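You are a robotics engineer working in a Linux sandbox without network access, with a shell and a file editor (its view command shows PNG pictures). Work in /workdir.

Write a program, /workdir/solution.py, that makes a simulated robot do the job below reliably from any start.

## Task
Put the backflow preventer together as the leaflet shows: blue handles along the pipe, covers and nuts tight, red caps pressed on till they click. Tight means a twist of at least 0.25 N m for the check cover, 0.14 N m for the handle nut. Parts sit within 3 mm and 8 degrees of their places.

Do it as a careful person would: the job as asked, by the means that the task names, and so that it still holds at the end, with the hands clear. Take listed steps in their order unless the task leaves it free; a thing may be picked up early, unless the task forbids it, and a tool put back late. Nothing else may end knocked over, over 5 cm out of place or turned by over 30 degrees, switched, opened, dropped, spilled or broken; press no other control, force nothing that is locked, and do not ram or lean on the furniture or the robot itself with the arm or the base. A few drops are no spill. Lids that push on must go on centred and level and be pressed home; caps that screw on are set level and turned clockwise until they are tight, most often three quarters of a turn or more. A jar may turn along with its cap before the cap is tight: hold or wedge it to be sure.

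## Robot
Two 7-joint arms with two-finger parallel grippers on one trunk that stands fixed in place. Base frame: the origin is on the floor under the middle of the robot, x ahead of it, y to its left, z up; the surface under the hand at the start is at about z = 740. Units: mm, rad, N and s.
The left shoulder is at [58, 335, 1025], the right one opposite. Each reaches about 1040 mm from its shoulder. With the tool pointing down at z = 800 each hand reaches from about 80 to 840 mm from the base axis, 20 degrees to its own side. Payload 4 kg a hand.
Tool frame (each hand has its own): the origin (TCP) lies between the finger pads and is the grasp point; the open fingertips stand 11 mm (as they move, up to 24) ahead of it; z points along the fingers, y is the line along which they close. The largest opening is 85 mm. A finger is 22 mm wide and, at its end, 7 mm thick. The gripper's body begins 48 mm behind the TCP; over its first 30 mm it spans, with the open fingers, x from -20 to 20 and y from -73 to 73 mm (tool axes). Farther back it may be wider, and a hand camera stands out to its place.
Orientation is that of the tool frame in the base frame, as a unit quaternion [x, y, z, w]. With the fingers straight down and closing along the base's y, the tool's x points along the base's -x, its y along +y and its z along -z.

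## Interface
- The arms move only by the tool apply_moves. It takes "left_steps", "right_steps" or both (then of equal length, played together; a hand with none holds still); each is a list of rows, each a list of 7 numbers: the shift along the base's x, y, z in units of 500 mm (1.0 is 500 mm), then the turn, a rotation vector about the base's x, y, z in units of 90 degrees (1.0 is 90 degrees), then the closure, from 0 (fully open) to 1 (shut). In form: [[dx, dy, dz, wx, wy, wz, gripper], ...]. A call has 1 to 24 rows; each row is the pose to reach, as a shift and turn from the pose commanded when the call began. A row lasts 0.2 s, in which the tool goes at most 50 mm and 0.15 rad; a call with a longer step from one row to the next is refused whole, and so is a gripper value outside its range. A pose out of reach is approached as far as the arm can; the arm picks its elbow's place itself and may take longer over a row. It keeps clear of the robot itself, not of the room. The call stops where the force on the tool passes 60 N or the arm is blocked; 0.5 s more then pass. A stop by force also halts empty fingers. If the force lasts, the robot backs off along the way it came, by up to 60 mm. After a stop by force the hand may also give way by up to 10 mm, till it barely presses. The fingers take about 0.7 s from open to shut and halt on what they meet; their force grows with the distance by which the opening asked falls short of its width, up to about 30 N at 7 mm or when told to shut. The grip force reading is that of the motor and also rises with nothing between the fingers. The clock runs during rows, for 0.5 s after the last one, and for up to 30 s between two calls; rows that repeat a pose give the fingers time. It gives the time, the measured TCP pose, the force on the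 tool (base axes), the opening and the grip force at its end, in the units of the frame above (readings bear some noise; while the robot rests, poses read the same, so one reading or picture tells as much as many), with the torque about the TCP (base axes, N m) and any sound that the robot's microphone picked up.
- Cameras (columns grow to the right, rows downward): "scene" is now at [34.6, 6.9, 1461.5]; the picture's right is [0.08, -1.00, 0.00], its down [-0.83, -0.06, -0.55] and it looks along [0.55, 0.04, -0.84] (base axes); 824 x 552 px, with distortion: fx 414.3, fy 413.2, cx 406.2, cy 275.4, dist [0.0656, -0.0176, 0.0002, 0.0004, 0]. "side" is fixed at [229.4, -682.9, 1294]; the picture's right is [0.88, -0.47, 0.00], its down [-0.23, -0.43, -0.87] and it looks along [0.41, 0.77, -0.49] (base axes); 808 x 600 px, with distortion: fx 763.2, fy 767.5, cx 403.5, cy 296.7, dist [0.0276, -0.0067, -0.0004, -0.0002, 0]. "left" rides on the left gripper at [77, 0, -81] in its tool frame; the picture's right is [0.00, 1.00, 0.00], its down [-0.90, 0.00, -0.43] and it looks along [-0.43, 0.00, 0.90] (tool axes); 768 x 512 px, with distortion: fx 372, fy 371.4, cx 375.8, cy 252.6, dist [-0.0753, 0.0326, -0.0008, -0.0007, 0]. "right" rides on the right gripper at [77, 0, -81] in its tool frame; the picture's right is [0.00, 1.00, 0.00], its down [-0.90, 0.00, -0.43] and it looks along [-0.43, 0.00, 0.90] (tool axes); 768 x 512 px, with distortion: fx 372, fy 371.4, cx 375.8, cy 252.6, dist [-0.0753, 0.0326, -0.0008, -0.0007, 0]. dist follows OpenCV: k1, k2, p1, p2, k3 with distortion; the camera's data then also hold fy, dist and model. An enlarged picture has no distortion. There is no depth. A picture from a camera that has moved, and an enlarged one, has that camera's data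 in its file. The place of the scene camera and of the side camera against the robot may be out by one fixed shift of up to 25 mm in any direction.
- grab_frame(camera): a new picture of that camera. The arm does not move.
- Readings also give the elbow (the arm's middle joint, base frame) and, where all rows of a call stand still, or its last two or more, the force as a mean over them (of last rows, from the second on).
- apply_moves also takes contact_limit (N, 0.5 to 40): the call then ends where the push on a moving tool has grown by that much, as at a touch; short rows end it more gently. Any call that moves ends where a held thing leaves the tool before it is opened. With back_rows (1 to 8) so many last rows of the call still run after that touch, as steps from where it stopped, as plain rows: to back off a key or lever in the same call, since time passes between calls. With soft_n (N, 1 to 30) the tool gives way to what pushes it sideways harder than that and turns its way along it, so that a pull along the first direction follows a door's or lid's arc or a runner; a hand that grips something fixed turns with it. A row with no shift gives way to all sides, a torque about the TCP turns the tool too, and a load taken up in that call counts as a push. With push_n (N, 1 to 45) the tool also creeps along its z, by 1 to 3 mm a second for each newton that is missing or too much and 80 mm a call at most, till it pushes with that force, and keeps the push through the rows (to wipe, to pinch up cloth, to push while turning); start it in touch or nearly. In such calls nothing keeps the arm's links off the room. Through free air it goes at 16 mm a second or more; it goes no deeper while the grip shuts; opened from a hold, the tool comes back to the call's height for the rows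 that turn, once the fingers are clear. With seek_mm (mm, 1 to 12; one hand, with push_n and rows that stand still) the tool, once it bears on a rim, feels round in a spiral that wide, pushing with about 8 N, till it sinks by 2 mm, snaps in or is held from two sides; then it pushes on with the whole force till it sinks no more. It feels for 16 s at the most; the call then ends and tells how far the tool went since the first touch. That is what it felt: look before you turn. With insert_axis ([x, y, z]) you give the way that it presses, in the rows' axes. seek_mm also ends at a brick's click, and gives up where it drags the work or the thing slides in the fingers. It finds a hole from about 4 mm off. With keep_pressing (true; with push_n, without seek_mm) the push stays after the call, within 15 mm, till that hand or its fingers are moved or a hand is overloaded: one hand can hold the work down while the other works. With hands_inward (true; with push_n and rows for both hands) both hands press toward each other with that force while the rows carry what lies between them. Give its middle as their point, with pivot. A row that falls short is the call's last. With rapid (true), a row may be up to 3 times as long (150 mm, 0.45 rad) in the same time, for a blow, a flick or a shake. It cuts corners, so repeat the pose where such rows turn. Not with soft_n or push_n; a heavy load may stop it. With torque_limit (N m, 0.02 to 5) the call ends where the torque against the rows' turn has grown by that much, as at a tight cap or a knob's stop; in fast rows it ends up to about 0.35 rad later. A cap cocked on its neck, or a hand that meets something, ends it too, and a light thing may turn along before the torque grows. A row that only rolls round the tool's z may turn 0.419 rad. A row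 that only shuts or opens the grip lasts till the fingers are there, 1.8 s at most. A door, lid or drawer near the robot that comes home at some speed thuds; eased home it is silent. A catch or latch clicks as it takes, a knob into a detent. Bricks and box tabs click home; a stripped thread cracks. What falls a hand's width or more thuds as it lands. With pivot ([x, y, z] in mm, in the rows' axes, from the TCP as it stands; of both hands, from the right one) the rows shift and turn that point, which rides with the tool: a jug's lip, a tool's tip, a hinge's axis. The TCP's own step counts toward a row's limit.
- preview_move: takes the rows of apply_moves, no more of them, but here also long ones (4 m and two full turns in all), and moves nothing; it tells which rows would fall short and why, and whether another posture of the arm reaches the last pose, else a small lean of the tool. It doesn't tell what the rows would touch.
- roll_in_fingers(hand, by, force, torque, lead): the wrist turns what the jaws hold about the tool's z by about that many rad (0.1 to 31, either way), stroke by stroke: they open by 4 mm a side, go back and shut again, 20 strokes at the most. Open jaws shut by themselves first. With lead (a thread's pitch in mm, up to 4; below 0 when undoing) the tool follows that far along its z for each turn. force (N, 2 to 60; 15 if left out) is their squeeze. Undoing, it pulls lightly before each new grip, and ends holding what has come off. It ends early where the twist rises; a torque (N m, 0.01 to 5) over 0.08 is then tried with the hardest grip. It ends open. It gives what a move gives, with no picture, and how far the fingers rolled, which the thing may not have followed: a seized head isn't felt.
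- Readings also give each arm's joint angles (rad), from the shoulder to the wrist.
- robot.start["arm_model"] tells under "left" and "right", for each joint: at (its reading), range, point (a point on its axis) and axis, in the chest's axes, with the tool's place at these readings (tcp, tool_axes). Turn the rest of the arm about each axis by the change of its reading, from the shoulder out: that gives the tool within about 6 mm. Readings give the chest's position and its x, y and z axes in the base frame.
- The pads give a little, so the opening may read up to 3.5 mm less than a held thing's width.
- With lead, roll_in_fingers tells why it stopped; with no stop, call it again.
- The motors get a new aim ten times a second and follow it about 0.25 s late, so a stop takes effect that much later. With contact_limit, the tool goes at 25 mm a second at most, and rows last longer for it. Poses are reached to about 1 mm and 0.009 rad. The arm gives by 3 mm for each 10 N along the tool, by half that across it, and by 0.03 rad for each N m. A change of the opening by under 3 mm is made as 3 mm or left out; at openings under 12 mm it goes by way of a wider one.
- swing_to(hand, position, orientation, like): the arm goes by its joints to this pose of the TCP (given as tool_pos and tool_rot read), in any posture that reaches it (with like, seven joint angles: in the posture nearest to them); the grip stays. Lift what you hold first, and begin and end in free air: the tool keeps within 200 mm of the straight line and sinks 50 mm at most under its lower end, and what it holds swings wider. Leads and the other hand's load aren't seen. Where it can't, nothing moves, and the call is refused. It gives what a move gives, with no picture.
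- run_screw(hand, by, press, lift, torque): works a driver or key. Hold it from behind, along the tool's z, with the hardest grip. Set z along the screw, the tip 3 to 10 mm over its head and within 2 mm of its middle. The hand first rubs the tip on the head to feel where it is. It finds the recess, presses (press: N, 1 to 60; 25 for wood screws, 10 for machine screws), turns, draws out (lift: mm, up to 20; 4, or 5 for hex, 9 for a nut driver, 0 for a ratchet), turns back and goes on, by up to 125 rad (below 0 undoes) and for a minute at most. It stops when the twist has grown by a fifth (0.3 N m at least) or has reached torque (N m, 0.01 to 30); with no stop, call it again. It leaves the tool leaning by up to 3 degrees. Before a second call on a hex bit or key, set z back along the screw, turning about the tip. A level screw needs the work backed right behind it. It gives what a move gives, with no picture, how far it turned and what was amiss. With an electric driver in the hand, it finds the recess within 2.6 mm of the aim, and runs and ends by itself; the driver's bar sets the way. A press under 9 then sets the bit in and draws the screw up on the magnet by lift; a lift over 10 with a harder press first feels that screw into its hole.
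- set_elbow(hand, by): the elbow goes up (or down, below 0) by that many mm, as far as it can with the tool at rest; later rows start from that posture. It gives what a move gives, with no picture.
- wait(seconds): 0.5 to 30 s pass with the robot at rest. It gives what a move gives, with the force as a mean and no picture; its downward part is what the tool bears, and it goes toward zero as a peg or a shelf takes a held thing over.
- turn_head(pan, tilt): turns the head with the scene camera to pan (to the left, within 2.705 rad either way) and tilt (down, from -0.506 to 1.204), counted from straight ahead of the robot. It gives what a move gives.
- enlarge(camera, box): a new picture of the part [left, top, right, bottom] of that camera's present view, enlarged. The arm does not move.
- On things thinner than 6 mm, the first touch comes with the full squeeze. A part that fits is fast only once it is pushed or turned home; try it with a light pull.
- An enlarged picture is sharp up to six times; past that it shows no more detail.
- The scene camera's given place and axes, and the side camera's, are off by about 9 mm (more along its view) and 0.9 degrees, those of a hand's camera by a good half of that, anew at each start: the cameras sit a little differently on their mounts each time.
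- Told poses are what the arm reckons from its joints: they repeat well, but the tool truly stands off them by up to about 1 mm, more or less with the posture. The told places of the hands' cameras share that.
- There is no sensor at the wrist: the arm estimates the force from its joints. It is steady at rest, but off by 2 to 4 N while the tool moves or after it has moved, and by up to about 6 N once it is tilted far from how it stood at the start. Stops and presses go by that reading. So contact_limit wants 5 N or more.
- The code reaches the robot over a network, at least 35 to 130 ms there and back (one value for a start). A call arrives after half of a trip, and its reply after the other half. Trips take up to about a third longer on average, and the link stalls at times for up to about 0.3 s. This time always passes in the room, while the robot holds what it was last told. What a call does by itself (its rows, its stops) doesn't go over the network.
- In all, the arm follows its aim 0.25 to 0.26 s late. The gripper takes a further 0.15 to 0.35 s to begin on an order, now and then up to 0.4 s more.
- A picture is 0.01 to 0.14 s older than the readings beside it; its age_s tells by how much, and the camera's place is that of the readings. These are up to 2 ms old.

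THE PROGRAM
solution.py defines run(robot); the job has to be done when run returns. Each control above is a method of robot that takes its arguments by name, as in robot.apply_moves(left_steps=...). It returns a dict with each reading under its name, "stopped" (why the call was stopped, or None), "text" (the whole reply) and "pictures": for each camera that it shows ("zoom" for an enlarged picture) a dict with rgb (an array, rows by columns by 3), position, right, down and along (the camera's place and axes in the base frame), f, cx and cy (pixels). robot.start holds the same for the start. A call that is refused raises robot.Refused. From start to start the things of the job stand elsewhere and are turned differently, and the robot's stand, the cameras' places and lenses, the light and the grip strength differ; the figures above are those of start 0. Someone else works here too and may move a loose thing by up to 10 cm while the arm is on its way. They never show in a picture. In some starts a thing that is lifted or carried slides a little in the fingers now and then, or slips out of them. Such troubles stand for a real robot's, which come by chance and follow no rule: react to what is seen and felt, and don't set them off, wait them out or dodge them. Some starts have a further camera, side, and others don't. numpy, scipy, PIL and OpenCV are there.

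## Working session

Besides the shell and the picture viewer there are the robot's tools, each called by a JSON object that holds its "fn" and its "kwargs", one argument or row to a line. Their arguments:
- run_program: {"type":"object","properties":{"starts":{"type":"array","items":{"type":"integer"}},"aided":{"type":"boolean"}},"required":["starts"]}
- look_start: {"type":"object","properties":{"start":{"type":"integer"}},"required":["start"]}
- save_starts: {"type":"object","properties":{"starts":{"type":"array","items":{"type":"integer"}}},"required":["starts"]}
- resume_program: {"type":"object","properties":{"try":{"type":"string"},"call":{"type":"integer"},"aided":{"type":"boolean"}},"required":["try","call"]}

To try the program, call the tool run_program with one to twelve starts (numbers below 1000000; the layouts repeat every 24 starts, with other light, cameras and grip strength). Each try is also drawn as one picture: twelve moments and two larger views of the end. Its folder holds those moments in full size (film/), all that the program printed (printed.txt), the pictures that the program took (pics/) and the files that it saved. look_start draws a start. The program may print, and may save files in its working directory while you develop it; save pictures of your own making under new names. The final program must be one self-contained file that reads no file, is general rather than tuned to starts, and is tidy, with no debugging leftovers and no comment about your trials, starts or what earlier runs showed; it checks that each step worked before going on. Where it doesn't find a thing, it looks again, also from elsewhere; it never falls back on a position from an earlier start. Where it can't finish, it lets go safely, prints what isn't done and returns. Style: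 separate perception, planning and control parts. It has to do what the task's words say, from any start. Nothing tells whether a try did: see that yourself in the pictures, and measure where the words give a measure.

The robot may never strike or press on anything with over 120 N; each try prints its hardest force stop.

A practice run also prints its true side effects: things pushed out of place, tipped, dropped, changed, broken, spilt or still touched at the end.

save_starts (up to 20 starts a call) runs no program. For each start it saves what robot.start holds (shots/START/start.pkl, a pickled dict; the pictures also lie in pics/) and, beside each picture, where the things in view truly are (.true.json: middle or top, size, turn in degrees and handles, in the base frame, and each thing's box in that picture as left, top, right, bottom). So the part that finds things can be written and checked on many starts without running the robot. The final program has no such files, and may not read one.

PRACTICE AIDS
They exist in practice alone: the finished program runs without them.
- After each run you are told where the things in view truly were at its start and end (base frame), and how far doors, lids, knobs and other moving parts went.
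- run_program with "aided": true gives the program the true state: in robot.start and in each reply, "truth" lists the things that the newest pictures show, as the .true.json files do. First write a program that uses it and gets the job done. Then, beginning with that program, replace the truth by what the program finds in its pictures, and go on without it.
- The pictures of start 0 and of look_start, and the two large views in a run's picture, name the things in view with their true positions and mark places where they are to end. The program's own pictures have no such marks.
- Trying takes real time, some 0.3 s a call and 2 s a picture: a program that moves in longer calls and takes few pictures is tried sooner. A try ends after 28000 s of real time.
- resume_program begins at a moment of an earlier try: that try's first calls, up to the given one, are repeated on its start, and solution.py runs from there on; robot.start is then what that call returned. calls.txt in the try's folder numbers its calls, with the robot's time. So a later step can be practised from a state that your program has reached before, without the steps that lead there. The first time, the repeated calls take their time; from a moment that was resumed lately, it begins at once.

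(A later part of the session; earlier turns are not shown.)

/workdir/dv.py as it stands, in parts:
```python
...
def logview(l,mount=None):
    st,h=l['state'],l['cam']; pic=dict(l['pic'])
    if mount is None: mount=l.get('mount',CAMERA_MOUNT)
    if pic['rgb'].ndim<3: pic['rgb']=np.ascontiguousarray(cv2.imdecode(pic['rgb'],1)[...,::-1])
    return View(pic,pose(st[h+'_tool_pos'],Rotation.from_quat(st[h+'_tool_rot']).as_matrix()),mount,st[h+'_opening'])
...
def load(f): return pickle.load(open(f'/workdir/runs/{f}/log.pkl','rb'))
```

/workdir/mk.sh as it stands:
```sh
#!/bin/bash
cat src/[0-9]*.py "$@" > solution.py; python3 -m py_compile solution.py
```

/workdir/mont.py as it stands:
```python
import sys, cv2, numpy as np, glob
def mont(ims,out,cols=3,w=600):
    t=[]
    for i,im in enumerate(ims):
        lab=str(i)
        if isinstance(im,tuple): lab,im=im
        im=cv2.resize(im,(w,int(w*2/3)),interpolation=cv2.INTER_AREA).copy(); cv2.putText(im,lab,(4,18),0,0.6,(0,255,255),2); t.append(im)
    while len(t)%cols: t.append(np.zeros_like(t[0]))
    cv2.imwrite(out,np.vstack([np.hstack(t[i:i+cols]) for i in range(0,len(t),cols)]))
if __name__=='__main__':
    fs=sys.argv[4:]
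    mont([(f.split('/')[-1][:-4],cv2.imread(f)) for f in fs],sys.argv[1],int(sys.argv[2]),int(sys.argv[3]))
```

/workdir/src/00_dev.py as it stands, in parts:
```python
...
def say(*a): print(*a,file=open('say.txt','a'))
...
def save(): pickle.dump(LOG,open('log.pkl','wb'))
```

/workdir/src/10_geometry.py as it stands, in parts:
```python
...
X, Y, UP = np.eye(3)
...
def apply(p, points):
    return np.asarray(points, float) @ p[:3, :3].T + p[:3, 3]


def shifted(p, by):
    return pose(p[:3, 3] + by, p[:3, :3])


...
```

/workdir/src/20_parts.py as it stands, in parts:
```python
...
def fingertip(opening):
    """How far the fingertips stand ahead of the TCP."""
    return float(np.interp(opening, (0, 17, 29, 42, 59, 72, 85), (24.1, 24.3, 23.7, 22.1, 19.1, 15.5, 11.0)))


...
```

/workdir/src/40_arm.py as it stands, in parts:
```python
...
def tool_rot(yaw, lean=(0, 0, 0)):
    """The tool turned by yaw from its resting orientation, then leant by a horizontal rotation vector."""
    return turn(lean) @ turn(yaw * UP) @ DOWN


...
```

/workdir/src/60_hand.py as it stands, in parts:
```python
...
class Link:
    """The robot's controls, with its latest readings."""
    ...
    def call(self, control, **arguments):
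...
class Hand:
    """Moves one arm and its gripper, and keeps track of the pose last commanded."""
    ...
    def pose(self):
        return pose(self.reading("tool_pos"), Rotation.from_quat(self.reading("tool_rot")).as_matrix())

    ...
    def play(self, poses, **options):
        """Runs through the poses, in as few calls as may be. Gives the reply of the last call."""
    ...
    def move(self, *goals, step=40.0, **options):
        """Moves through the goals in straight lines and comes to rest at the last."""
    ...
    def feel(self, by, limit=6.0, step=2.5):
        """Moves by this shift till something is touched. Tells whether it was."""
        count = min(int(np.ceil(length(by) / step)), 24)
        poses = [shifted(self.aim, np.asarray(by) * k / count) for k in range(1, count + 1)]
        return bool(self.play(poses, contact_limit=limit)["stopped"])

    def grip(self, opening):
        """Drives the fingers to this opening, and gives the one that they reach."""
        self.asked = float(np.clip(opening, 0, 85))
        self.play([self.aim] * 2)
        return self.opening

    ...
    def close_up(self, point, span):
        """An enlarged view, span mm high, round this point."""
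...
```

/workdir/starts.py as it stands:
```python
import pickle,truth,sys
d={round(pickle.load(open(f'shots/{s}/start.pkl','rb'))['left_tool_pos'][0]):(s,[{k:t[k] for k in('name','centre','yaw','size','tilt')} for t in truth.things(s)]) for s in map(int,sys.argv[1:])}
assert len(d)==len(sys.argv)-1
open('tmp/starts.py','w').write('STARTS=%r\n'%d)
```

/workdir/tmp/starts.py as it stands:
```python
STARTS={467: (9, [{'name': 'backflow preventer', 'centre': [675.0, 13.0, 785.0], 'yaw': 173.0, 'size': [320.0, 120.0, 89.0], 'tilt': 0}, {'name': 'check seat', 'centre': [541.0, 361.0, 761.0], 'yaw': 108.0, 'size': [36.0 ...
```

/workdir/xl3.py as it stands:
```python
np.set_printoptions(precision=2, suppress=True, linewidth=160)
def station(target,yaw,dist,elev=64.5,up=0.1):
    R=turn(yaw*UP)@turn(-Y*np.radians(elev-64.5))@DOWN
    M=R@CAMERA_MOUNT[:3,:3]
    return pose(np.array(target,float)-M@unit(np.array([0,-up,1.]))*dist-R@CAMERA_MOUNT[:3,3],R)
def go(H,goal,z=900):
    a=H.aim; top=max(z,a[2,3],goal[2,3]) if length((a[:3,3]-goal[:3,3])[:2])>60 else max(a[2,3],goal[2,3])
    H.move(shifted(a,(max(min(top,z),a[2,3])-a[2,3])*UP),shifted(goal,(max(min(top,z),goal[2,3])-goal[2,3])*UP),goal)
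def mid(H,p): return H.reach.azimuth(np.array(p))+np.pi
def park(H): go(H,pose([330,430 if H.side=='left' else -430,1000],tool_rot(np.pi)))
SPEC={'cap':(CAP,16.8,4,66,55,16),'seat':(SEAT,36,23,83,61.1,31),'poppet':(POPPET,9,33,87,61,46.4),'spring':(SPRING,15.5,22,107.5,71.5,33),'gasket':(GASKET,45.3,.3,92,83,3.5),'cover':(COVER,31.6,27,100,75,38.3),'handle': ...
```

View /workdir/tmp/a.png

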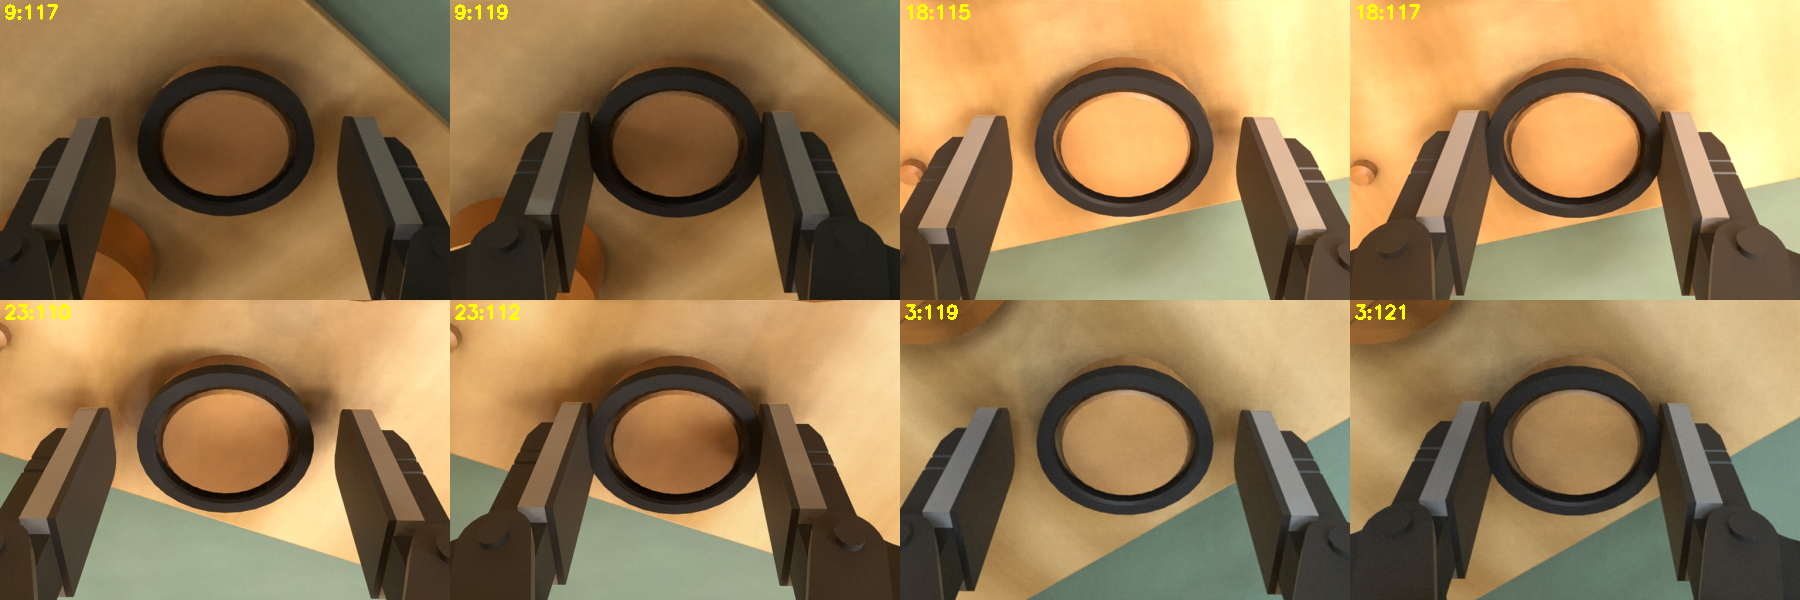

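```bash
cd /workdir; sed -n '/===== spring/,/===== gasket/p' runs/014_start23/say.txt | cut -c1-230 | tail -n +4; for s in 18 23; do sed -n '/===== nut/,$p' runs/014_start$s/say.txt | grep -E "roll|got|fit|held|correct" | cut -c1-420; done;  for s in 18 23; do sed -n '/===== cover/,/===== handle/p' runs/014_start$s/say.txt | grep -E "roll|got" | cut -c1-420; done
cat > e10.py <<'E'
def run(robot):
  try:
    link=Link(robot); L=Hand(link,'left'); H=Hand(link,'right')
    N,th=STARTS[round(robot.start['left_tool_pos'][0])]
    t=[t for t in th if t['name'].endswith('gasket') and t['centre'][1]<50][0]
    c=np.array(t['centre'],float); m=mid(H,c)
    g=pose(c+(-1.75-3+fingertip(45))*UP,tool_rot(m+1.7))
    H.asked=60; go(H,shifted(g,20*UP)); H.move(g,step=6); H.close_up(c,75)
    H.grip({9:42,18:39,23:35,3:28}[N]); H.close_up(c,75)
    for k in range(4):
        rep=H.play([shifted(H.aim,2*j*UP) for j in (1,2,3,3,3)]); H.close_up(apply(H.pose,[0,0,20]),75)
    for d in ([0,0,60],[-100,100,0],[100,-100,0]):
        try: H.move(shifted(H.aim,d))
        except Setback as e: say(e)
        H.close_up(apply(H.pose,[0,0,20]),75)
  except Exception: import traceback; say(traceback.format_exc()); print("EXC")
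  finally: save()
E
./mk.sh tmp/starts.py xl3.py e10.py
```

```text
fit [ 574.68 -270.6   749.46] [-0.32  0.4  -0.04] 0.4825046459968164
  .90 153.8  right_s=23 [581.7, -270.5, 863.9] F[0.5, 0.5, 1.0] T-0.07 o29.1/0.0 q[-0.0, 1.0, 0.2]
  .91 158.8  right_s=22 [575.1, -270.0, 864.1] F[-0.1, 0.1, 0.5] T-0.05 o29.1/0.0 q[0.7, 1.1, -2.1]
  .92 160.4  right_s=5 [574.6, -270.8, 819.1] F[0.2, 1.4, 1.4] T-0.1 o29.1/0.0 q[0.7, 1.0, -2.1]
  .93 162.2  right_s=6 [575.0, -271.0, 795.8] F[-0.1, -0.4, 3.1] T-0.05 o29.1/0.1 q[0.6, 0.9, -2.1]
  .95 164.4  right_s=2 [575.1, -271.0, 796.0] F[0.0, -0.4, 3.1] T-0.05 o14.7/17.7 q[0.6, 0.9, -2.1]
  .97 167.3  right_s=11 [574.3, -270.3, 820.5] F[-0.7, 0.8, 0.6] T-0.04 o14.7/17.9 q[0.7, 1.0, -2.1]
  .99 171.8  right_s=24 [517.5, -119.7, 930.1] F[1.1, -1.7, 2.0] T-0.15 o12.3/0.1 q[0.3, 1.1, -0.8] heard: thud stopped in row 20 (right hand): the held thing left the tool; the commanded pose is now the measured one
SETBACK stopped in row 20 (right hand): the held thing left the tool; the commanded pose is now the measured one
  .100 173.2  right_s=2 [517.4, -119.9, 930.0] F[0.8, -1.4, 2.0] T-0.13 o21.9/0.2 q[0.3, 1.1, -0.8]
  .101 174.6  right_s=4 [517.3, -120.0, 990.2] F[0.7, -0.2, 1.0] T-0.11 o21.9/0.0 q[0.3, 1.3, -0.9]
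===== gasket
fit [ 682.49 -352.01  754.69] [ 2.49 -2.01 -3.06] 0.28366808417195316
held [1.04 0.03 0.  ] [-0.06  0.58  0.12] 0.2730552766029304
correct [ 0.95 -0.77  0.  ]
held [ 0.69 -0.13  0.42] [ 0.01  0.59 -0.17] 0.3041912107533736
correct [-0.1   0.48  0.  ]
  .195 403.0  contact=6 right_s=9 [355.9, 54.9, 851.1] F[-0.2, 0.6, 0.9] T-0.03 o12.7/21.5 q[-0.4, 0.9, 0.6] stopped in row 8 (right hand): the force on the tool changed by as much as was asked; the commanded pose now lies on the row's line, as far along as the tool got
got [-0.83 -0.16 85.32]
got [-1.23 -0.59 85.12]
  .198 466.5 roll_ hand=right by=15.0 force=25 torque=0.24 lead=1.4 [355.3, 55.5, 845.4] F[-0.6, 0.0, 1.9] T-0.18 o21.2/0.1 q[0.3, 0.9, -1.3] fingers rolled: 14.992 strokes: 6
got [-0.76  0.08 79.62]
  .200 528.5 roll_ hand=right by=15.0 force=25 torque=0.24 lead=1.4 [354.6, 55.4, 843.5] F[-0.6, -0.1, 1.3] T-0.07 o20.4/0.2 q[0.9, 1.0, -3.1] fingers rolled: 14.661 strokes: 6
got [ 1.12 -0.24 77.74]
  .202 593.0 roll_ hand=right by=15.0 force=25 torque=0.24 lead=1.4 [354.9, 55.2, 843.8] F[-1.0, 0.8, 0.6] T-0.22 o21.2/0.1 q[0.4, 0.9, -1.9] fingers rolled: 9.721 strokes: 6
got [-0.24  0.43 78.02]
  .204 632.7 roll_ hand=right by=15.0 force=25 torque=0.24 lead=1.4 [355.5, 55.8, 844.2] F[-0.9, -0.2, 0.1] T-0.16 o21.2/0.0 q[-0.1, 0.8, -0.4] fingers rolled: 0.995 strokes: 5 stopped: the twist at the wrist rose to the torque asked for
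got [-1.34 -0.98 78.42]
fit [ 679.68 -249.68  757.73] [-0.32  0.32 -0.02] 0.5487224486133144
held [-0.08 -0.1  -0.03] [ 0.01 -0.46 -0.09] 0.5736589394865236
correct [0.63 0.36 0.  ]
held [ 0.03 -0.11 -0.13] [ 0.05 -0.33 -0.12] 0.5729973313082604
correct [-0.47  0.07  0.  ]
  .192 409.6  contact=6 right_s=9 [367.6, 39.6, 851.4] F[1.0, 0.2, 2.7] T0.07 o13.2/20.6 q[-0.4, 0.9, 1.0] stopped in row 7 (right hand): the force on the tool changed by as much as was asked; the commanded pose now lies on the row's line, as far along as the tool got
got [-0.12 -0.74 87.34]
got [-0.12 -0.74 87.34]
  .195 473.3 roll_ hand=right by=15.0 force=25 torque=0.24 lead=1.5 [367.7, 39.0, 849.0] F[1.0, 0.7, 2.4] T0.03 o21.3/0.2 q[0.1, 0.8, -1.0] fingers rolled: 14.992 strokes: 6
got [ 0.21 -0.47 84.94]
  .197 536.2 roll_ hand=right by=15.0 force=25 torque=0.24 lead=1.5 [367.9, 38.9, 846.5] F[1.9, 0.7, 1.5] T0.0 o20.4/0.1 q[0.7, 0.9, -3.1] fingers rolled: 14.992 strokes: 6
got [-0.33 -0.43 82.45]
  .199 595.0 roll_ hand=right by=15.0 force=25 torque=0.24 lead=1.5 [367.3, 39.0, 844.7] F[0.3, -0.1, 1.6] T-0.05 o20.4/0.0 q[0.0, 0.8, -0.9] fingers rolled: 7.418 strokes: 6 stopped: the twist at the wrist rose to the torque asked for
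got [ 0.7  -1.03 80.65]
  .140 233.5  contact=6 right_s=17 [439.0, 72.9, 869.9] F[0.5, 0.6, -1.3] T-0.09 o32.0/24.4 q[-0.5, 1.1, 0.7] stopped in row 17 (right hand): the force on the tool changed by as much as was asked; the commanded pose now lies on the row's line, as far along as the tool got
got [ 0.31  0.12 79.62]
got [ 0.31  0.12 79.62]
  .143 299.9 roll_ hand=right by=15.0 force=25 torque=0.42 lead=1.9 [439.0, 74.0, 866.8] F[-0.6, 0.4, 1.4] T-0.17 o48.8/0.1 q[0.2, 1.1, -1.4] fingers rolled: 14.992 strokes: 6
got [-0.65  0.68 76.53]
  .145 329.2 roll_ hand=right by=15.0 force=25 torque=0.42 lead=1.9 [439.2, 73.8, 865.6] F[-0.6, -0.4, 1.5] T-0.17 o48.8/0.1 q[0.1, 1.1, -1.1] fingers rolled: 3.491 strokes: 4 stopped: the twist at the wrist rose to the torque asked for
got [-0.95  0.79 75.33]
  .135 234.8  contact=6 right_s=17 [438.3, 88.8, 868.9] F[1.3, 0.1, 0.3] T0.02 o32.1/25.6 q[-0.4, 1.1, 1.1] stopped in row 15 (right hand): the force on the tool changed by as much as was asked; the commanded pose now lies on the row's line, as far along as the tool got
got [ 0.12  0.02 79.09]
got [ 0.12  0.02 79.09]
  .138 301.6 roll_ hand=right by=15.0 force=25 torque=0.42 lead=1.9 [438.1, 88.5, 866.6] F[0.6, -1.1, -0.3] T0.15 o48.9/0.0 q[0.1, 1.1, -1.0] fingers rolled: 14.992 strokes: 6
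got [-0.06 -0.05 76.79]
  .140 331.6 roll_ hand=right by=15.0 force=25 torque=0.42 lead=1.9 [438.2, 88.3, 866.2] F[-0.1, -0.3, 1.6] T-0.09 o48.9/0.0 q[0.0, 1.0, -0.7] fingers rolled: 3.822 strokes: 4 stopped: the twist at the wrist rose to the torque asked for
got [-0.02  0.24 76.39]
```

{"fn": "run_program", "kwargs": {
  "starts": [9,18,23,3]
}}

```text
start 9: the program ran to its end; ended at 19 s after 19 calls; force stops 0; side effects: none; picture: runs/015_start9/film.png
truly, at the start (base frame, mm): backflow preventer middle [675.0, 13.0, 785.0], turned 173.0 degrees; check seat middle [541.0, 361.0, 761.0], turned 108.0 degrees; check poppet middle [570.0, 251.0, 772.0], turned -101.0 degrees; check spring middle [452.0, 334.0, 756.0], turned -172.0 degrees; cover gasket middle [675.0, 279.0, 761.0], turned -85.0 degrees; tee handle middle [646.0, 486.0, 753.0], turned 77.0 degrees; check seat middle [596.0, -165.0, 765.0], turned 0.0 degrees; check poppet middle [595.0, -270.0, 776.0], turned -90.0 degrees; check spring middle [460.0, -305.0, 756.0], turned -5.0 degrees; cover gasket middle [665.0, -200.0, 761.0], turned -90.0 degrees; tee handle middle [665.0, -350.0, 755.0], turned -90.0 degrees; check cover middle [662.0, 384.0, 768.0], turned 71.0 degrees; handle nut middle [726.0, 435.0, 760.0], turned -85.0 degrees; test cock cap middle [781.0, 253.0, 757.0], turned 171.0 degrees; check cover middle [665.0, -275.0, 769.0], turned -90.0 degrees; handle nut middle [730.0, -350.0, 761.0], turned -90.0 degrees
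truly, at the end (base frame, mm): backflow preventer middle [675.0, 13.0, 785.0], turned 173.0 degrees; check seat middle [541.0, 361.0, 761.0], turned 108.0 degrees; check poppet middle [570.0, 251.0, 772.0], turned -101.0 degrees; check spring middle [452.0, 334.0, 756.0], turned -172.0 degrees; cover gasket middle [675.0, 279.0, 761.0], turned -85.0 degrees; tee handle middle [646.0, 486.0, 753.0], turned 77.0 degrees; check seat middle [596.0, -164.0, 765.0], turned 0.0 degrees; check poppet middle [595.0, -270.0, 776.0], turned -90.0 degrees; check spring middle [460.0, -305.0, 756.0], turned -5.0 degrees; cover gasket middle [665.0, -200.0, 761.0], turned -92.0 degrees; tee handle middle [665.0, -350.0, 755.0], turned -90.0 degrees; check cover middle [662.0, 384.0, 768.0], turned 71.0 degrees; handle nut middle [726.0, 435.0, 760.0], turned -85.0 degrees; test cock cap middle [781.0, 253.0, 757.0], turned 171.0 degrees; check cover middle [665.0, -275.0, 769.0], turned -90.0 degrees; handle nut middle [730.0, -350.0, 761.0], turned -90.0 degrees

start 18: the program ran to its end; ended at 21 s after 19 calls; force stops 0; side effects: none; picture: runs/015_start18/film.png
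truly, at the start (base frame, mm): backflow preventer middle [558.0, 93.0, 785.0], turned -168.0 degrees; check seat middle [493.0, 468.0, 761.0], turned -89.0 degrees; check poppet middle [460.0, 410.0, 763.0], turned -5.0 degrees; check spring middle [391.0, 295.0, 756.0], turned -50.0 degrees; cover gasket middle [616.0, 271.0, 761.0], turned -91.0 degrees; tee handle middle [742.0, 495.0, 745.0], turned 152.0 degrees; check seat middle [526.0, -204.0, 765.0], turned 82.0 degrees; check poppet middle [545.0, -270.0, 776.0], turned -90.0 degrees; check spring middle [487.0, -267.0, 756.0], turned -133.0 degrees; cover gasket middle [615.0, -200.0, 761.0], turned -90.0 degrees; tee handle middle [615.0, -350.0, 755.0], turned -90.0 degrees; check cover middle [619.0, 479.0, 767.0], turned 123.0 degrees; handle nut middle [682.0, 420.0, 760.0], turned -90.0 degrees; test cock cap middle [716.0, 300.0, 757.0], turned 33.0 degrees; check cover middle [615.0, -275.0, 769.0], turned -90.0 degrees; handle nut middle [680.0, -350.0, 761.0], turned -90.0 degrees
truly, at the end (base frame, mm): backflow preventer middle [558.0, 93.0, 785.0], turned -168.0 degrees; check seat middle [493.0, 468.0, 761.0], turned -89.0 degrees; check poppet middle [460.0, 410.0, 763.0], turned -5.0 degrees; check spring middle [391.0, 295.0, 756.0], turned -50.0 degrees; cover gasket middle [616.0, 271.0, 761.0], turned -91.0 degrees; tee handle middle [742.0, 495.0, 745.0], turned 152.0 degrees; check seat middle [529.0, -201.0, 765.0], turned 79.0 degrees; check poppet middle [546.0, -269.0, 776.0], turned -91.0 degrees; check spring middle [487.0, -267.0, 756.0], turned -133.0 degrees; cover gasket middle [608.0, -201.0, 760.0], turned -88.0 degrees; tee handle middle [615.0, -350.0, 755.0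], turned -90.0 degrees; check cover middle [619.0, 479.0, 767.0], turned 123.0 degrees; handle nut middle [682.0, 420.0, 760.0], turned -90.0 degrees; test cock cap middle [716.0, 300.0, 757.0], turned 33.0 degrees; check cover middle [617.0, -274.0, 769.0], turned -92.0 degrees; handle nut middle [680.0, -350.0, 761.0], turned -90.0 degrees

start 23: the program ran to its end; ended at 19 s after 19 calls; force stops 0; side effects: none; picture: runs/015_start23/film.png
truly, at the start (base frame, mm): backflow preventer middle [609.0, 132.0, 785.0], turned -145.0 degrees; check seat middle [506.0, 376.0, 764.0], turned 125.0 degrees; check poppet middle [473.0, 549.0, 763.0], turned -10.0 degrees; check spring middle [578.0, 557.0, 765.0], turned 148.0 degrees; cover gasket middle [615.0, 380.0, 761.0], turned -90.0 degrees; tee handle middle [663.0, 386.0, 754.0], turned -91.0 degrees; check seat middle [546.0, -70.0, 765.0], turned -10.0 degrees; check poppet middle [545.0, -170.0, 776.0], turned -90.0 degrees; check spring middle [575.0, -271.0, 766.0], turned 142.0 degrees; cover gasket middle [615.0, -100.0, 761.0], turned -90.0 degrees; tee handle middle [615.0, -250.0, 755.0], turned -90.0 degrees; check cover middle [613.0, 490.0, 768.0], turned 30.0 degrees; handle nut middle [680.0, 530.0, 760.0], turned -90.0 degrees; test cock cap middle [711.0, 406.0, 757.0], turned 174.0 degrees; check cover middle [615.0, -175.0, 769.0], turned -90.0 degrees; handle nut middle [680.0, -250.0, 761.0], turned -90.0 degrees
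truly, at the end (base frame, mm): backflow preventer middle [609.0, 132.0, 785.0], turned -145.0 degrees; check seat middle [506.0, 376.0, 764.0], turned 125.0 degrees; check poppet middle [473.0, 549.0, 763.0], turned -10.0 degrees; check spring middle [578.0, 557.0, 765.0], turned 148.0 degrees; cover gasket middle [615.0, 380.0, 761.0], turned -90.0 degrees; tee handle middle [663.0, 386.0, 754.0], turned -91.0 degrees; check seat middle [546.0, -70.0, 765.0], turned -10.0 degrees; check poppet middle [545.0, -169.0, 776.0], turned -90.0 degrees; check spring middle [575.0, -270.0, 766.0], turned 142.0 degrees; cover gasket middle [615.0, -100.0, 761.0], turned -89.0 degrees; tee handle middle [615.0, -250.0, 755.0], turned -90.0 degrees; check cover middle [613.0, 490.0, 768.0], turned 30.0 degrees; handle nut middle [680.0, 530.0, 760.0], turned -90.0 degrees; test cock cap middle [711.0, 406.0, 757.0], turned 174.0 degrees; check cover middle [615.0, -175.0, 769.0], turned -90.0 degrees; handle nut middle [680.0, -250.0, 761.0], turned -90.0 degrees

start 3: the program ran to its end; ended at 20 s after 19 calls; force stops 0; side effects: none; picture: runs/015_start3/film.png
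truly, at the start (base frame, mm): backflow preventer middle [615.0, 162.0, 785.0], turned 5.0 degrees; check seat middle [448.0, 352.0, 755.0], turned 137.0 degrees; check poppet middle [503.0, 499.0, 750.0], turned -103.0 degrees; check spring middle [559.0, 549.0, 765.0], turned 46.0 degrees; cover gasket middle [669.0, 408.0, 761.0], turned -90.0 degrees; tee handle middle [669.0, 558.0, 754.0], turned -90.0 degrees; check seat middle [595.0, -100.0, 765.0], turned -90.0 degrees; check poppet middle [568.0, -184.0, 772.0], turned 22.0 degrees; check spring middle [484.0, -67.0, 756.0], turned 81.0 degrees; cover gasket middle [665.0, -100.0, 761.0], turned -90.0 degrees; tee handle middle [665.0, -250.0, 755.0], turned -90.0 degrees; check cover middle [669.0, 483.0, 768.0], turned -90.0 degrees; handle nut middle [734.0, 558.0, 760.0], turned -90.0 degrees; test cock cap middle [710.0, 332.0, 748.0], turned 86.0 degrees; check cover middle [665.0, -175.0, 769.0], turned -90.0 degrees; handle nut middle [730.0, -250.0, 761.0], turned -90.0 degrees
truly, at the end (base frame, mm): backflow preventer middle [615.0, 162.0, 785.0], turned 5.0 degrees; check seat middle [448.0, 352.0, 755.0], turned 137.0 degrees; check poppet middle [503.0, 499.0, 750.0], turned -103.0 degrees; check spring middle [559.0, 549.0, 765.0], turned 46.0 degrees; cover gasket middle [669.0, 408.0, 761.0], turned -90.0 degrees; tee handle middle [669.0, 558.0, 754.0], turned -90.0 degrees; check seat middle [596.0, -99.0, 765.0], turned -90.0 degrees; check poppet middle [569.0, -183.0, 773.0], turned 22.0 degrees; check spring middle [484.0, -67.0, 756.0], turned 81.0 degrees; cover gasket middle [665.0, -100.0, 761.0], turned -89.0 degrees; tee handle middle [665.0, -250.0, 755.0], turned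 -90.0 degrees; check cover middle [669.0, 483.0, 768.0], turned -90.0 degrees; handle nut middle [734.0, 558.0, 760.0], turned -90.0 degrees; test cock cap middle [710.0, 332.0, 748.0], turned 86.0 degrees; check cover middle [665.0, -174.0, 769.0], turned -90.0 degrees; handle nut middle [730.0, -250.0, 761.0], turned -90.0 degrees
```

```bash
cd /workdir; for s in 9 18 23 3; do echo "# $s"; tail -n +3 runs/015_start$s/say.txt | cut -c1-150|head -7; done; rm -f tmp/a.png; python3 - <<'E'
from dv import *
ims=[]
for s in (9,18,23,3):
    L=load(f'015_start{s}')
    ims+=[(f"{s}:{l['n']}",logview(l).rgb[...,::-1]) for l in L[1:5]]
mont(ims,'tmp/a.png',4,420)
E
```

```text
# 9
  .4 7.3  right_s=2 [665.3, -200.2, 778.1] F[-1.8, -0.1, 0.2] T0.07 o45.1/6.7 q[-0.3, 1.0, 1.5]
  .6 8.8  right_s=5 [665.0, -200.6, 784.9] F[-2.3, 1.1, 0.9] T-0.11 o42.4/0.1 q[-0.3, 1.1, 1.5] stopped in row 5 (right hand): the held thing left the
  .8 10.5  right_s=5 [665.1, -200.5, 791.0] F[-1.1, -0.3, -0.9] T-0.23 o42.4/0.1 q[-0.3, 1.1, 1.5]
  .10 12.2  right_s=5 [665.0, -200.7, 796.9] F[-1.1, 0.1, -1.3] T-0.21 o42.4/0.1 q[-0.3, 1.1, 1.5]
  .12 13.9  right_s=5 [664.7, -201.0, 803.2] F[-2.4, -1.5, -2.3] T-0.29 o42.4/0.0 q[-0.3, 1.1, 1.5]
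  .14 15.4  right_s=4 [665.4, -200.3, 862.9] F[-0.7, -1.4, -1.3] T0.0 o42.4/0.0 q[-0.3, 1.2, 1.5]
  .16 17.3  right_s=6 [564.8, -100.2, 863.0] F[-0.3, 0.3, 0.6] T-0.17 o42.4/0.1 q[-0.3, 1.1, 1.3]
# 18
  .4 8.2  right_s=2 [615.2, -200.3, 778.3] F[-0.7, 1.3, 1.5] T-0.16 o45.2/28.0 q[-0.3, 0.9, 1.5]
  .6 9.4  right_s=5 [615.4, -200.0, 783.7] F[-0.5, 1.0, 1.8] T-0.21 o36.0/0.1 q[-0.3, 0.9, 1.5] stopped in row 4 (right hand): the held thing left the
  .8 11.2  right_s=5 [615.2, -200.0, 789.7] F[-0.8, 1.1, 0.7] T-0.13 o39.3/0.1 q[-0.3, 0.9, 1.5]
  .10 13.0  right_s=5 [615.2, -199.9, 795.7] F[-0.5, 1.1, 0.1] T-0.19 o39.3/0.0 q[-0.3, 0.9, 1.5]
  .12 14.8  right_s=5 [615.0, -200.1, 801.8] F[-0.8, 0.9, 1.1] T-0.2 o39.3/0.2 q[-0.3, 0.9, 1.5]
  .14 16.4  right_s=4 [614.7, -199.7, 861.8] F[-0.4, 1.7, 0.0] T-0.09 o39.3/0.0 q[-0.3, 1.1, 1.5]
  .16 18.4  right_s=6 [515.2, -100.6, 862.0] F[0.1, 0.6, 1.3] T-0.25 o39.3/0.1 q[-0.3, 1.0, 1.3]
# 23
  .4 7.5  right_s=2 [614.9, -100.0, 778.1] F[-0.2, 1.1, 3.1] T-0.07 o45.3/26.8 q[0.2, 1.0, 1.9]
  .6 8.8  right_s=5 [614.6, -100.0, 783.7] F[0.7, -0.8, 0.1] T0.02 o35.7/0.1 q[0.2, 1.0, 1.9] stopped in row 4 (right hand): the held thing left the t
  .8 10.5  right_s=5 [614.1, -100.1, 789.5] F[0.8, -0.5, -0.3] T-0.08 o35.1/0.1 q[0.2, 1.0, 1.9]
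  .10 12.2  right_s=5 [614.2, -99.9, 795.9] F[1.0, -1.0, 2.2] T-0.06 o35.1/0.0 q[0.2, 1.0, 1.9]
  .12 13.9  right_s=5 [614.3, -99.8, 801.7] F[0.8, -1.2, 3.2] T0.07 o35.1/0.1 q[0.2, 1.0, 1.9]
  .14 15.4  right_s=4 [614.8, -99.9, 862.1] F[0.6, -0.7, 0.6] T0.02 o35.1/0.0 q[0.2, 1.1, 1.8]
  .16 17.3  right_s=6 [514.0, -0.2, 861.4] F[1.4, -0.2, 2.4] T0.05 o35.1/0.1 q[0.2, 1.1, 1.6]
# 3
  .4 7.2  right_s=2 [665.0, -100.0, 778.3] F[-0.9, -0.7, 2.2] T-0.29 o45.2/25.5 q[0.2, 1.1, 1.8]
  .6 9.4  right_s=5 [665.2, -100.0, 785.7] F[1.0, -0.3, 1.2] T-0.41 o29.3/1.9 q[0.2, 1.1, 1.8] stopped in row 5 (right hand): the held thing left the 
  .8 11.2  right_s=5 [665.4, -100.0, 791.7] F[-0.1, 1.3, 0.3] T-0.35 o28.4/0.1 q[0.2, 1.1, 1.8]
  .10 12.9  right_s=5 [665.5, -100.2, 798.4] F[0.3, 1.0, -0.3] T-0.29 o28.4/0.0 q[0.2, 1.2, 1.8]
  .12 14.7  right_s=5 [665.4, -100.1, 803.6] F[-0.6, 0.9, -0.2] T-0.31 o28.4/0.0 q[0.2, 1.2, 1.8]
  .14 16.2  right_s=4 [665.6, -100.0, 864.2] F[-1.4, -0.3, -0.1] T-0.3 o28.4/0.1 q[0.2, 1.3, 1.8]
  .16 18.1  right_s=6 [565.4, -0.3, 864.2] F[-1.8, 0.2, -0.1] T-0.29 o28.4/0.1 q[0.3, 1.2, 1.6]
```

View /workdir/tmp/a.png

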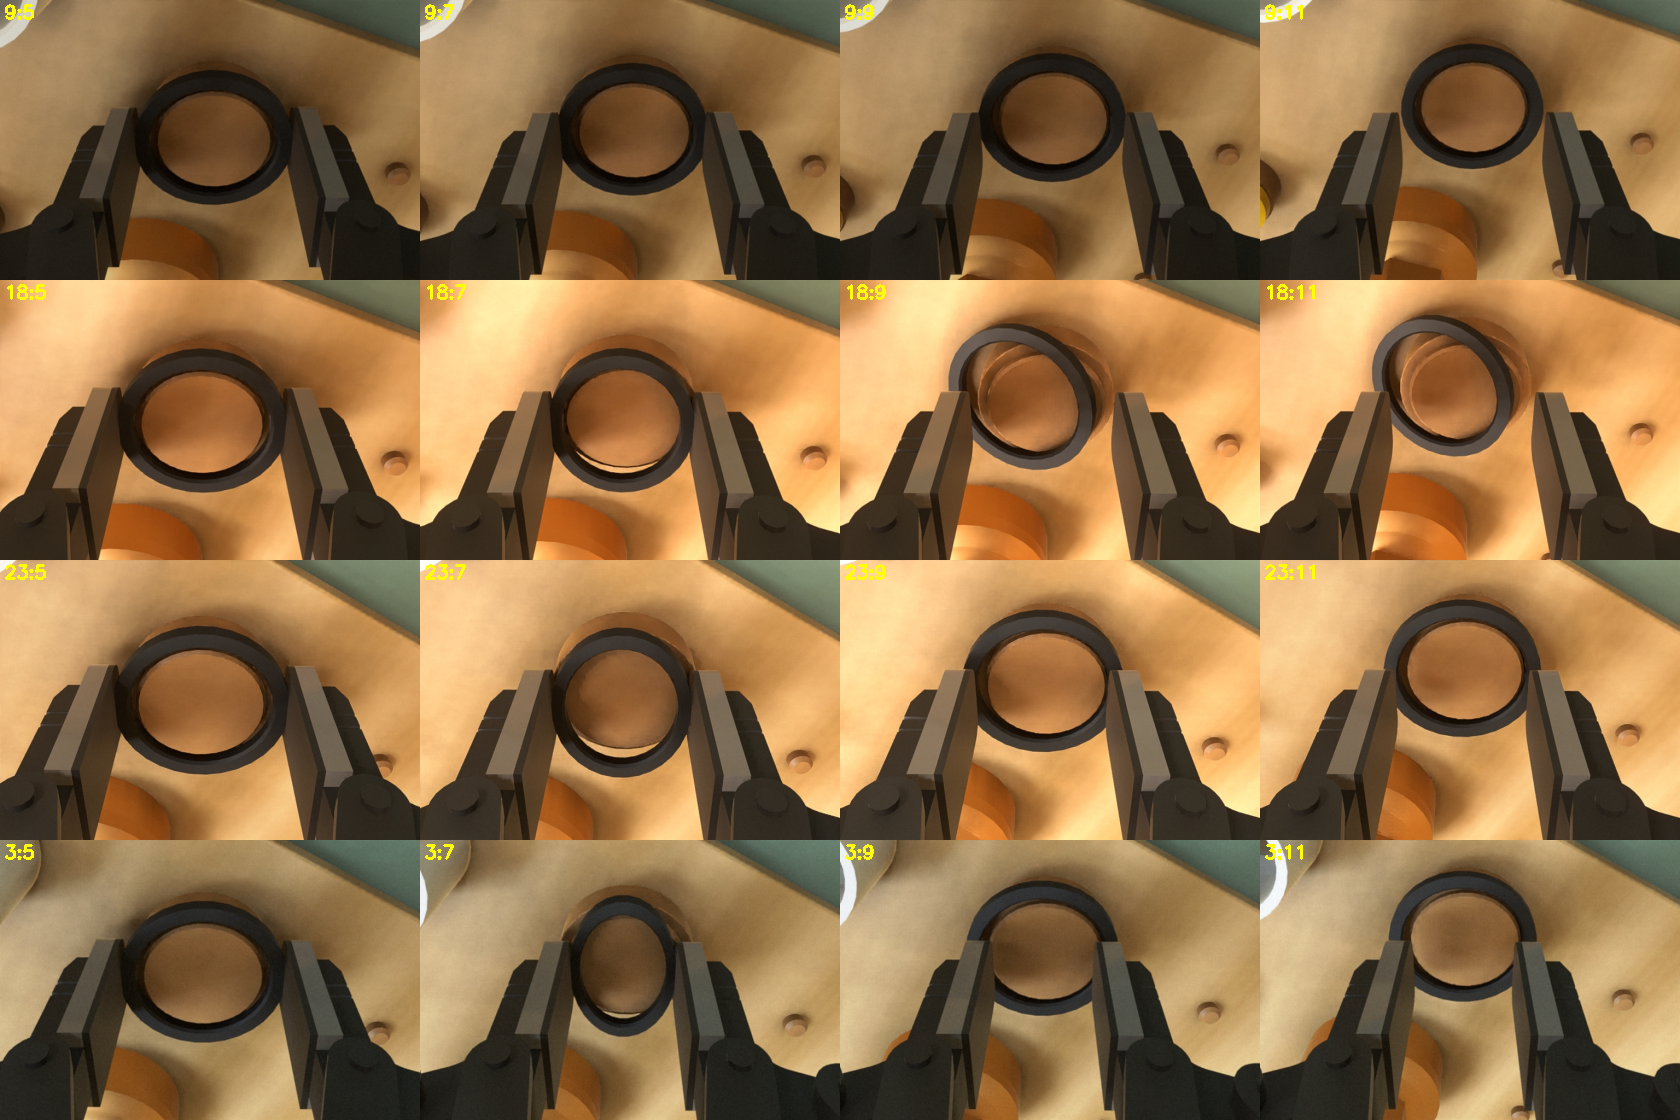

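```bash
cd /workdir; grep -o '"name": "cover gasket"[^}]*}' shots/9/pics/000_scene.true.json | head -2; cat > e10.py <<'E'
def run(robot):
  try:
    link=Link(robot); L=Hand(link,'left'); H=Hand(link,'right')
    N,th=STARTS[round(robot.start['left_tool_pos'][0])]
    t=[t for t in th if t['name'].endswith('gasket') and t['centre'][1]<50][0]
    c=np.array(t['centre'],float); m=mid(H,c); R=tool_rot(m+1.7); ty=R[:,1]
    def shot(): H.close_up(apply(H.pose,[0,0,20]),75)
    def series(a):
        for k in range(3):
            H.play([shifted(H.aim,3*j*UP) for j in (1,2,3,3,3)]); shot()
        link.call('wait',seconds=10); shot()
        for d in ([0,0,60],[-100,100,0],[100,-100,0]):
            try: H.move(shifted(H.aim,d))
            except Setback as e: say(e)
        shot()
    if N==9:
        for op in (0,33):
            H.asked=op; go(H,pose(c+(10+fingertip(op))*UP,R)); H.grip(op); H.feel(-14*UP,5,1); say('touch',op,H.pose[2,3]-fingertip(op),H.force); H.play([H.aim]*5,push_n=8); say('push',H.pose[2,3]-fingertip(op),H.force); H.move(shifted(H.aim,20*UP))
        H.asked=0; go(H,pose(c+[-36,-30,10+fingertip(0)],R)); H.feel(-24*UP,5,1); say('touch board',H.pose[2,3]-fingertip(0),H.force); H.move(shifted(H.aim,40*UP))
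        g=pose(c+ty*18.8+(4+fingertip(8))*UP,R); H.asked=18; go(H,g); shot(); H.feel(-8*UP,5,1); say('touch',H.pose[2,3]-fingertip(18)); H.move(shifted(H.aim,.3*UP),rapid=False); shot(); H.grip(0); shot(); series(0)
    else:
        d,a={18:(0,0),23:(1.5,0),3:(1.5,20)}[N]
        g=pose(c+(-1.75-d+fingertip(45))*UP,R)
        H.asked=60; go(H,shifted(g,20*UP)); H.move(g,step=6); shot()
        H.grip(a); shot(); series(a)
        for op in (10,15,20,25,30,35,40):
            if op>H.opening+2: H.grip(op); shot()
  except Exception: import traceback; say(traceback.format_exc()); print("EXC")
  finally: save()
E
./mk.sh tmp/starts.py xl3.py e10.py
```

```text
"name": "cover gasket", "centre": [675.0, 279.0, 761.0], "size": [45.0, 45.0, 4.0], "yaw": -85.0, "tilt": 0, "foot_top_z": [759.0, 763.0], "box": [315, 257, 331, 270]}
"name": "cover gasket", "centre": [665.0, -200.0, 761.0], "size": [45.0, 45.0, 4.0], "yaw": -90.0, "tilt": 0, "foot_top_z": [759.0, 763.0], "box": [478, 268, 494, 281]}
```

{"fn": "run_program", "kwargs": {
  "starts": [9,18,23,3]
}}

```text
start 9: the program ran to its end; ended at 62 s after 35 calls; force stops 0; side effects: none; picture: runs/016_start9/film.png
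truly, at the start (base frame, mm): backflow preventer middle [675.0, 13.0, 785.0], turned 173.0 degrees; check seat middle [541.0, 361.0, 761.0], turned 108.0 degrees; check poppet middle [570.0, 251.0, 772.0], turned -101.0 degrees; check spring middle [452.0, 334.0, 756.0], turned -172.0 degrees; cover gasket middle [675.0, 279.0, 761.0], turned -85.0 degrees; tee handle middle [646.0, 486.0, 753.0], turned 77.0 degrees; check seat middle [596.0, -165.0, 765.0], turned 0.0 degrees; check poppet middle [595.0, -270.0, 776.0], turned -90.0 degrees; check spring middle [460.0, -305.0, 756.0], turned -5.0 degrees; cover gasket middle [665.0, -200.0, 761.0], turned -90.0 degrees; tee handle middle [665.0, -350.0, 755.0], turned -90.0 degrees; check cover middle [662.0, 384.0, 768.0], turned 71.0 degrees; handle nut middle [726.0, 435.0, 760.0], turned -85.0 degrees; test cock cap middle [781.0, 253.0, 757.0], turned 171.0 degrees; check cover middle [665.0, -275.0, 769.0], turned -90.0 degrees; handle nut middle [730.0, -350.0, 761.0], turned -90.0 degrees
truly, at the end (base frame, mm): backflow preventer middle [675.0, 13.0, 785.0], turned 173.0 degrees; check seat middle [541.0, 361.0, 761.0], turned 108.0 degrees; check poppet middle [570.0, 251.0, 772.0], turned -101.0 degrees; check spring middle [452.0, 334.0, 756.0], turned -172.0 degrees; cover gasket middle [675.0, 279.0, 761.0], turned -85.0 degrees; tee handle middle [646.0, 486.0, 753.0], turned 77.0 degrees; check seat middle [596.0, -164.0, 765.0], turned 0.0 degrees; check poppet middle [595.0, -269.0, 776.0], turned -90.0 degrees; check spring middle [460.0, -305.0, 756.0], turned -5.0 degrees; cover gasket middle [667.0, -199.0, 761.0], turned -85.0 degrees; tee handle middle [665.0, -349.0, 755.0],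 turned -90.0 degrees; check cover middle [662.0, 384.0, 768.0], turned 71.0 degrees; handle nut middle [726.0, 435.0, 760.0], turned -85.0 degrees; test cock cap middle [781.0, 253.0, 757.0], turned 171.0 degrees; check cover middle [665.0, -274.0, 769.0], turned -90.0 degrees; handle nut middle [730.0, -349.0, 761.0], turned -90.0 degrees

start 18: the program ran to its end; ended at 40 s after 31 calls; force stops 0; side effects: none; picture: runs/016_start18/film.png
truly, at the start (base frame, mm): backflow preventer middle [558.0, 93.0, 785.0], turned -168.0 degrees; check seat middle [493.0, 468.0, 761.0], turned -89.0 degrees; check poppet middle [460.0, 410.0, 763.0], turned -5.0 degrees; check spring middle [391.0, 295.0, 756.0], turned -50.0 degrees; cover gasket middle [616.0, 271.0, 761.0], turned -91.0 degrees; tee handle middle [742.0, 495.0, 745.0], turned 152.0 degrees; check seat middle [526.0, -204.0, 765.0], turned 82.0 degrees; check poppet middle [545.0, -270.0, 776.0], turned -90.0 degrees; check spring middle [487.0, -267.0, 756.0], turned -133.0 degrees; cover gasket middle [615.0, -200.0, 761.0], turned -90.0 degrees; tee handle middle [615.0, -350.0, 755.0], turned -90.0 degrees; check cover middle [619.0, 479.0, 767.0], turned 123.0 degrees; handle nut middle [682.0, 420.0, 760.0], turned -90.0 degrees; test cock cap middle [716.0, 300.0, 757.0], turned 33.0 degrees; check cover middle [615.0, -275.0, 769.0], turned -90.0 degrees; handle nut middle [680.0, -350.0, 761.0], turned -90.0 degrees
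truly, at the end (base frame, mm): backflow preventer middle [558.0, 93.0, 785.0], turned -168.0 degrees; check seat middle [493.0, 468.0, 761.0], turned -89.0 degrees; check poppet middle [460.0, 410.0, 763.0], turned -5.0 degrees; check spring middle [391.0, 295.0, 756.0], turned -50.0 degrees; cover gasket middle [616.0, 271.0, 761.0], turned -91.0 degrees; tee handle middle [742.0, 495.0, 745.0], turned 152.0 degrees; check seat middle [526.0, -204.0, 765.0], turned 82.0 degrees; check poppet middle [545.0, -270.0, 776.0], turned -90.0 degrees; check spring middle [487.0, -267.0, 756.0], turned -133.0 degrees; cover gasket middle [606.0, -204.0, 760.0], turned -86.0 degrees; tee handle middle [615.0, -350.0, 755.0], turned -90.0 degrees; check cover middle [619.0, 479.0, 767.0], turned 123.0 degrees; handle nut middle [682.0, 420.0, 760.0], turned -90.0 degrees; test cock cap middle [716.0, 300.0, 757.0], turned 33.0 degrees; check cover middle [615.0, -275.0, 769.0], turned -90.0 degrees; handle nut middle [680.0, -350.0, 761.0], turned -90.0 degrees

start 23: the program ran to its end; ended at 39 s after 31 calls; force stops 0; side effects: none; picture: runs/016_start23/film.png
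truly, at the start (base frame, mm): backflow preventer middle [609.0, 132.0, 785.0], turned -145.0 degrees; check seat middle [506.0, 376.0, 764.0], turned 125.0 degrees; check poppet middle [473.0, 549.0, 763.0], turned -10.0 degrees; check spring middle [578.0, 557.0, 765.0], turned 148.0 degrees; cover gasket middle [615.0, 380.0, 761.0], turned -90.0 degrees; tee handle middle [663.0, 386.0, 754.0], turned -91.0 degrees; check seat middle [546.0, -70.0, 765.0], turned -10.0 degrees; check poppet middle [545.0, -170.0, 776.0], turned -90.0 degrees; check spring middle [575.0, -271.0, 766.0], turned 142.0 degrees; cover gasket middle [615.0, -100.0, 761.0], turned -90.0 degrees; tee handle middle [615.0, -250.0, 755.0], turned -90.0 degrees; check cover middle [613.0, 490.0, 768.0], turned 30.0 degrees; handle nut middle [680.0, 530.0, 760.0], turned -90.0 degrees; test cock cap middle [711.0, 406.0, 757.0], turned 174.0 degrees; check cover middle [615.0, -175.0, 769.0], turned -90.0 degrees; handle nut middle [680.0, -250.0, 761.0], turned -90.0 degrees
truly, at the end (base frame, mm): backflow preventer middle [609.0, 132.0, 785.0], turned -145.0 degrees; check seat middle [506.0, 376.0, 764.0], turned 125.0 degrees; check poppet middle [473.0, 549.0, 763.0], turned -10.0 degrees; check spring middle [578.0, 557.0, 765.0], turned 148.0 degrees; cover gasket middle [615.0, 380.0, 761.0], turned -90.0 degrees; tee handle middle [663.0, 386.0, 754.0], turned -91.0 degrees; check seat middle [547.0, -69.0, 765.0], turned -10.0 degrees; check poppet middle [546.0, -169.0, 776.0], turned -90.0 degrees; check spring middle [575.0, -270.0, 766.0], turned 142.0 degrees; cover gasket middle [616.0, -100.0, 761.0], turned -85.0 degrees; tee handle middle [615.0, -249.0, 755.0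], turned -91.0 degrees; check cover middle [613.0, 490.0, 768.0], turned 30.0 degrees; handle nut middle [680.0, 530.0, 760.0], turned -90.0 degrees; test cock cap middle [711.0, 406.0, 757.0], turned 174.0 degrees; check cover middle [615.0, -174.0, 769.0], turned -90.0 degrees; handle nut middle [680.0, -250.0, 761.0], turned -90.0 degrees

start 3: the program ran to its end; ended at 35 s after 25 calls; force stops 0; side effects: none; picture: runs/016_start3/film.png
truly, at the start (base frame, mm): backflow preventer middle [615.0, 162.0, 785.0], turned 5.0 degrees; check seat middle [448.0, 352.0, 755.0], turned 137.0 degrees; check poppet middle [503.0, 499.0, 750.0], turned -103.0 degrees; check spring middle [559.0, 549.0, 765.0], turned 46.0 degrees; cover gasket middle [669.0, 408.0, 761.0], turned -90.0 degrees; tee handle middle [669.0, 558.0, 754.0], turned -90.0 degrees; check seat middle [595.0, -100.0, 765.0], turned -90.0 degrees; check poppet middle [568.0, -184.0, 772.0], turned 22.0 degrees; check spring middle [484.0, -67.0, 756.0], turned 81.0 degrees; cover gasket middle [665.0, -100.0, 761.0], turned -90.0 degrees; tee handle middle [665.0, -250.0, 755.0], turned -90.0 degrees; check cover middle [669.0, 483.0, 768.0], turned -90.0 degrees; handle nut middle [734.0, 558.0, 760.0], turned -90.0 degrees; test cock cap middle [710.0, 332.0, 748.0], turned 86.0 degrees; check cover middle [665.0, -175.0, 769.0], turned -90.0 degrees; handle nut middle [730.0, -250.0, 761.0], turned -90.0 degrees
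truly, at the end (base frame, mm): backflow preventer middle [615.0, 162.0, 785.0], turned 5.0 degrees; check seat middle [448.0, 352.0, 755.0], turned 137.0 degrees; check poppet middle [503.0, 499.0, 750.0], turned -103.0 degrees; check spring middle [559.0, 549.0, 765.0], turned 46.0 degrees; cover gasket middle [669.0, 408.0, 761.0], turned -90.0 degrees; tee handle middle [669.0, 558.0, 754.0], turned -90.0 degrees; check seat middle [595.0, -100.0, 765.0], turned -90.0 degrees; check poppet middle [568.0, -184.0, 773.0], turned 22.0 degrees; check spring middle [484.0, -67.0, 756.0], turned 81.0 degrees; cover gasket middle [664.0, -91.0, 760.0], turned -93.0 degrees; tee handle middle [665.0, -250.0, 755.0], turned -90.0 degrees; check cover middle [669.0, 483.0, 768.0], turned -90.0 degrees; handle nut middle [734.0, 558.0, 760.0], turned -90.0 degrees; test cock cap middle [710.0, 332.0, 748.0], turned 86.0 degrees; check cover middle [665.0, -175.0, 769.0], turned -90.0 degrees; handle nut middle [730.0, -250.0, 761.0], turned -90.0 degrees
```

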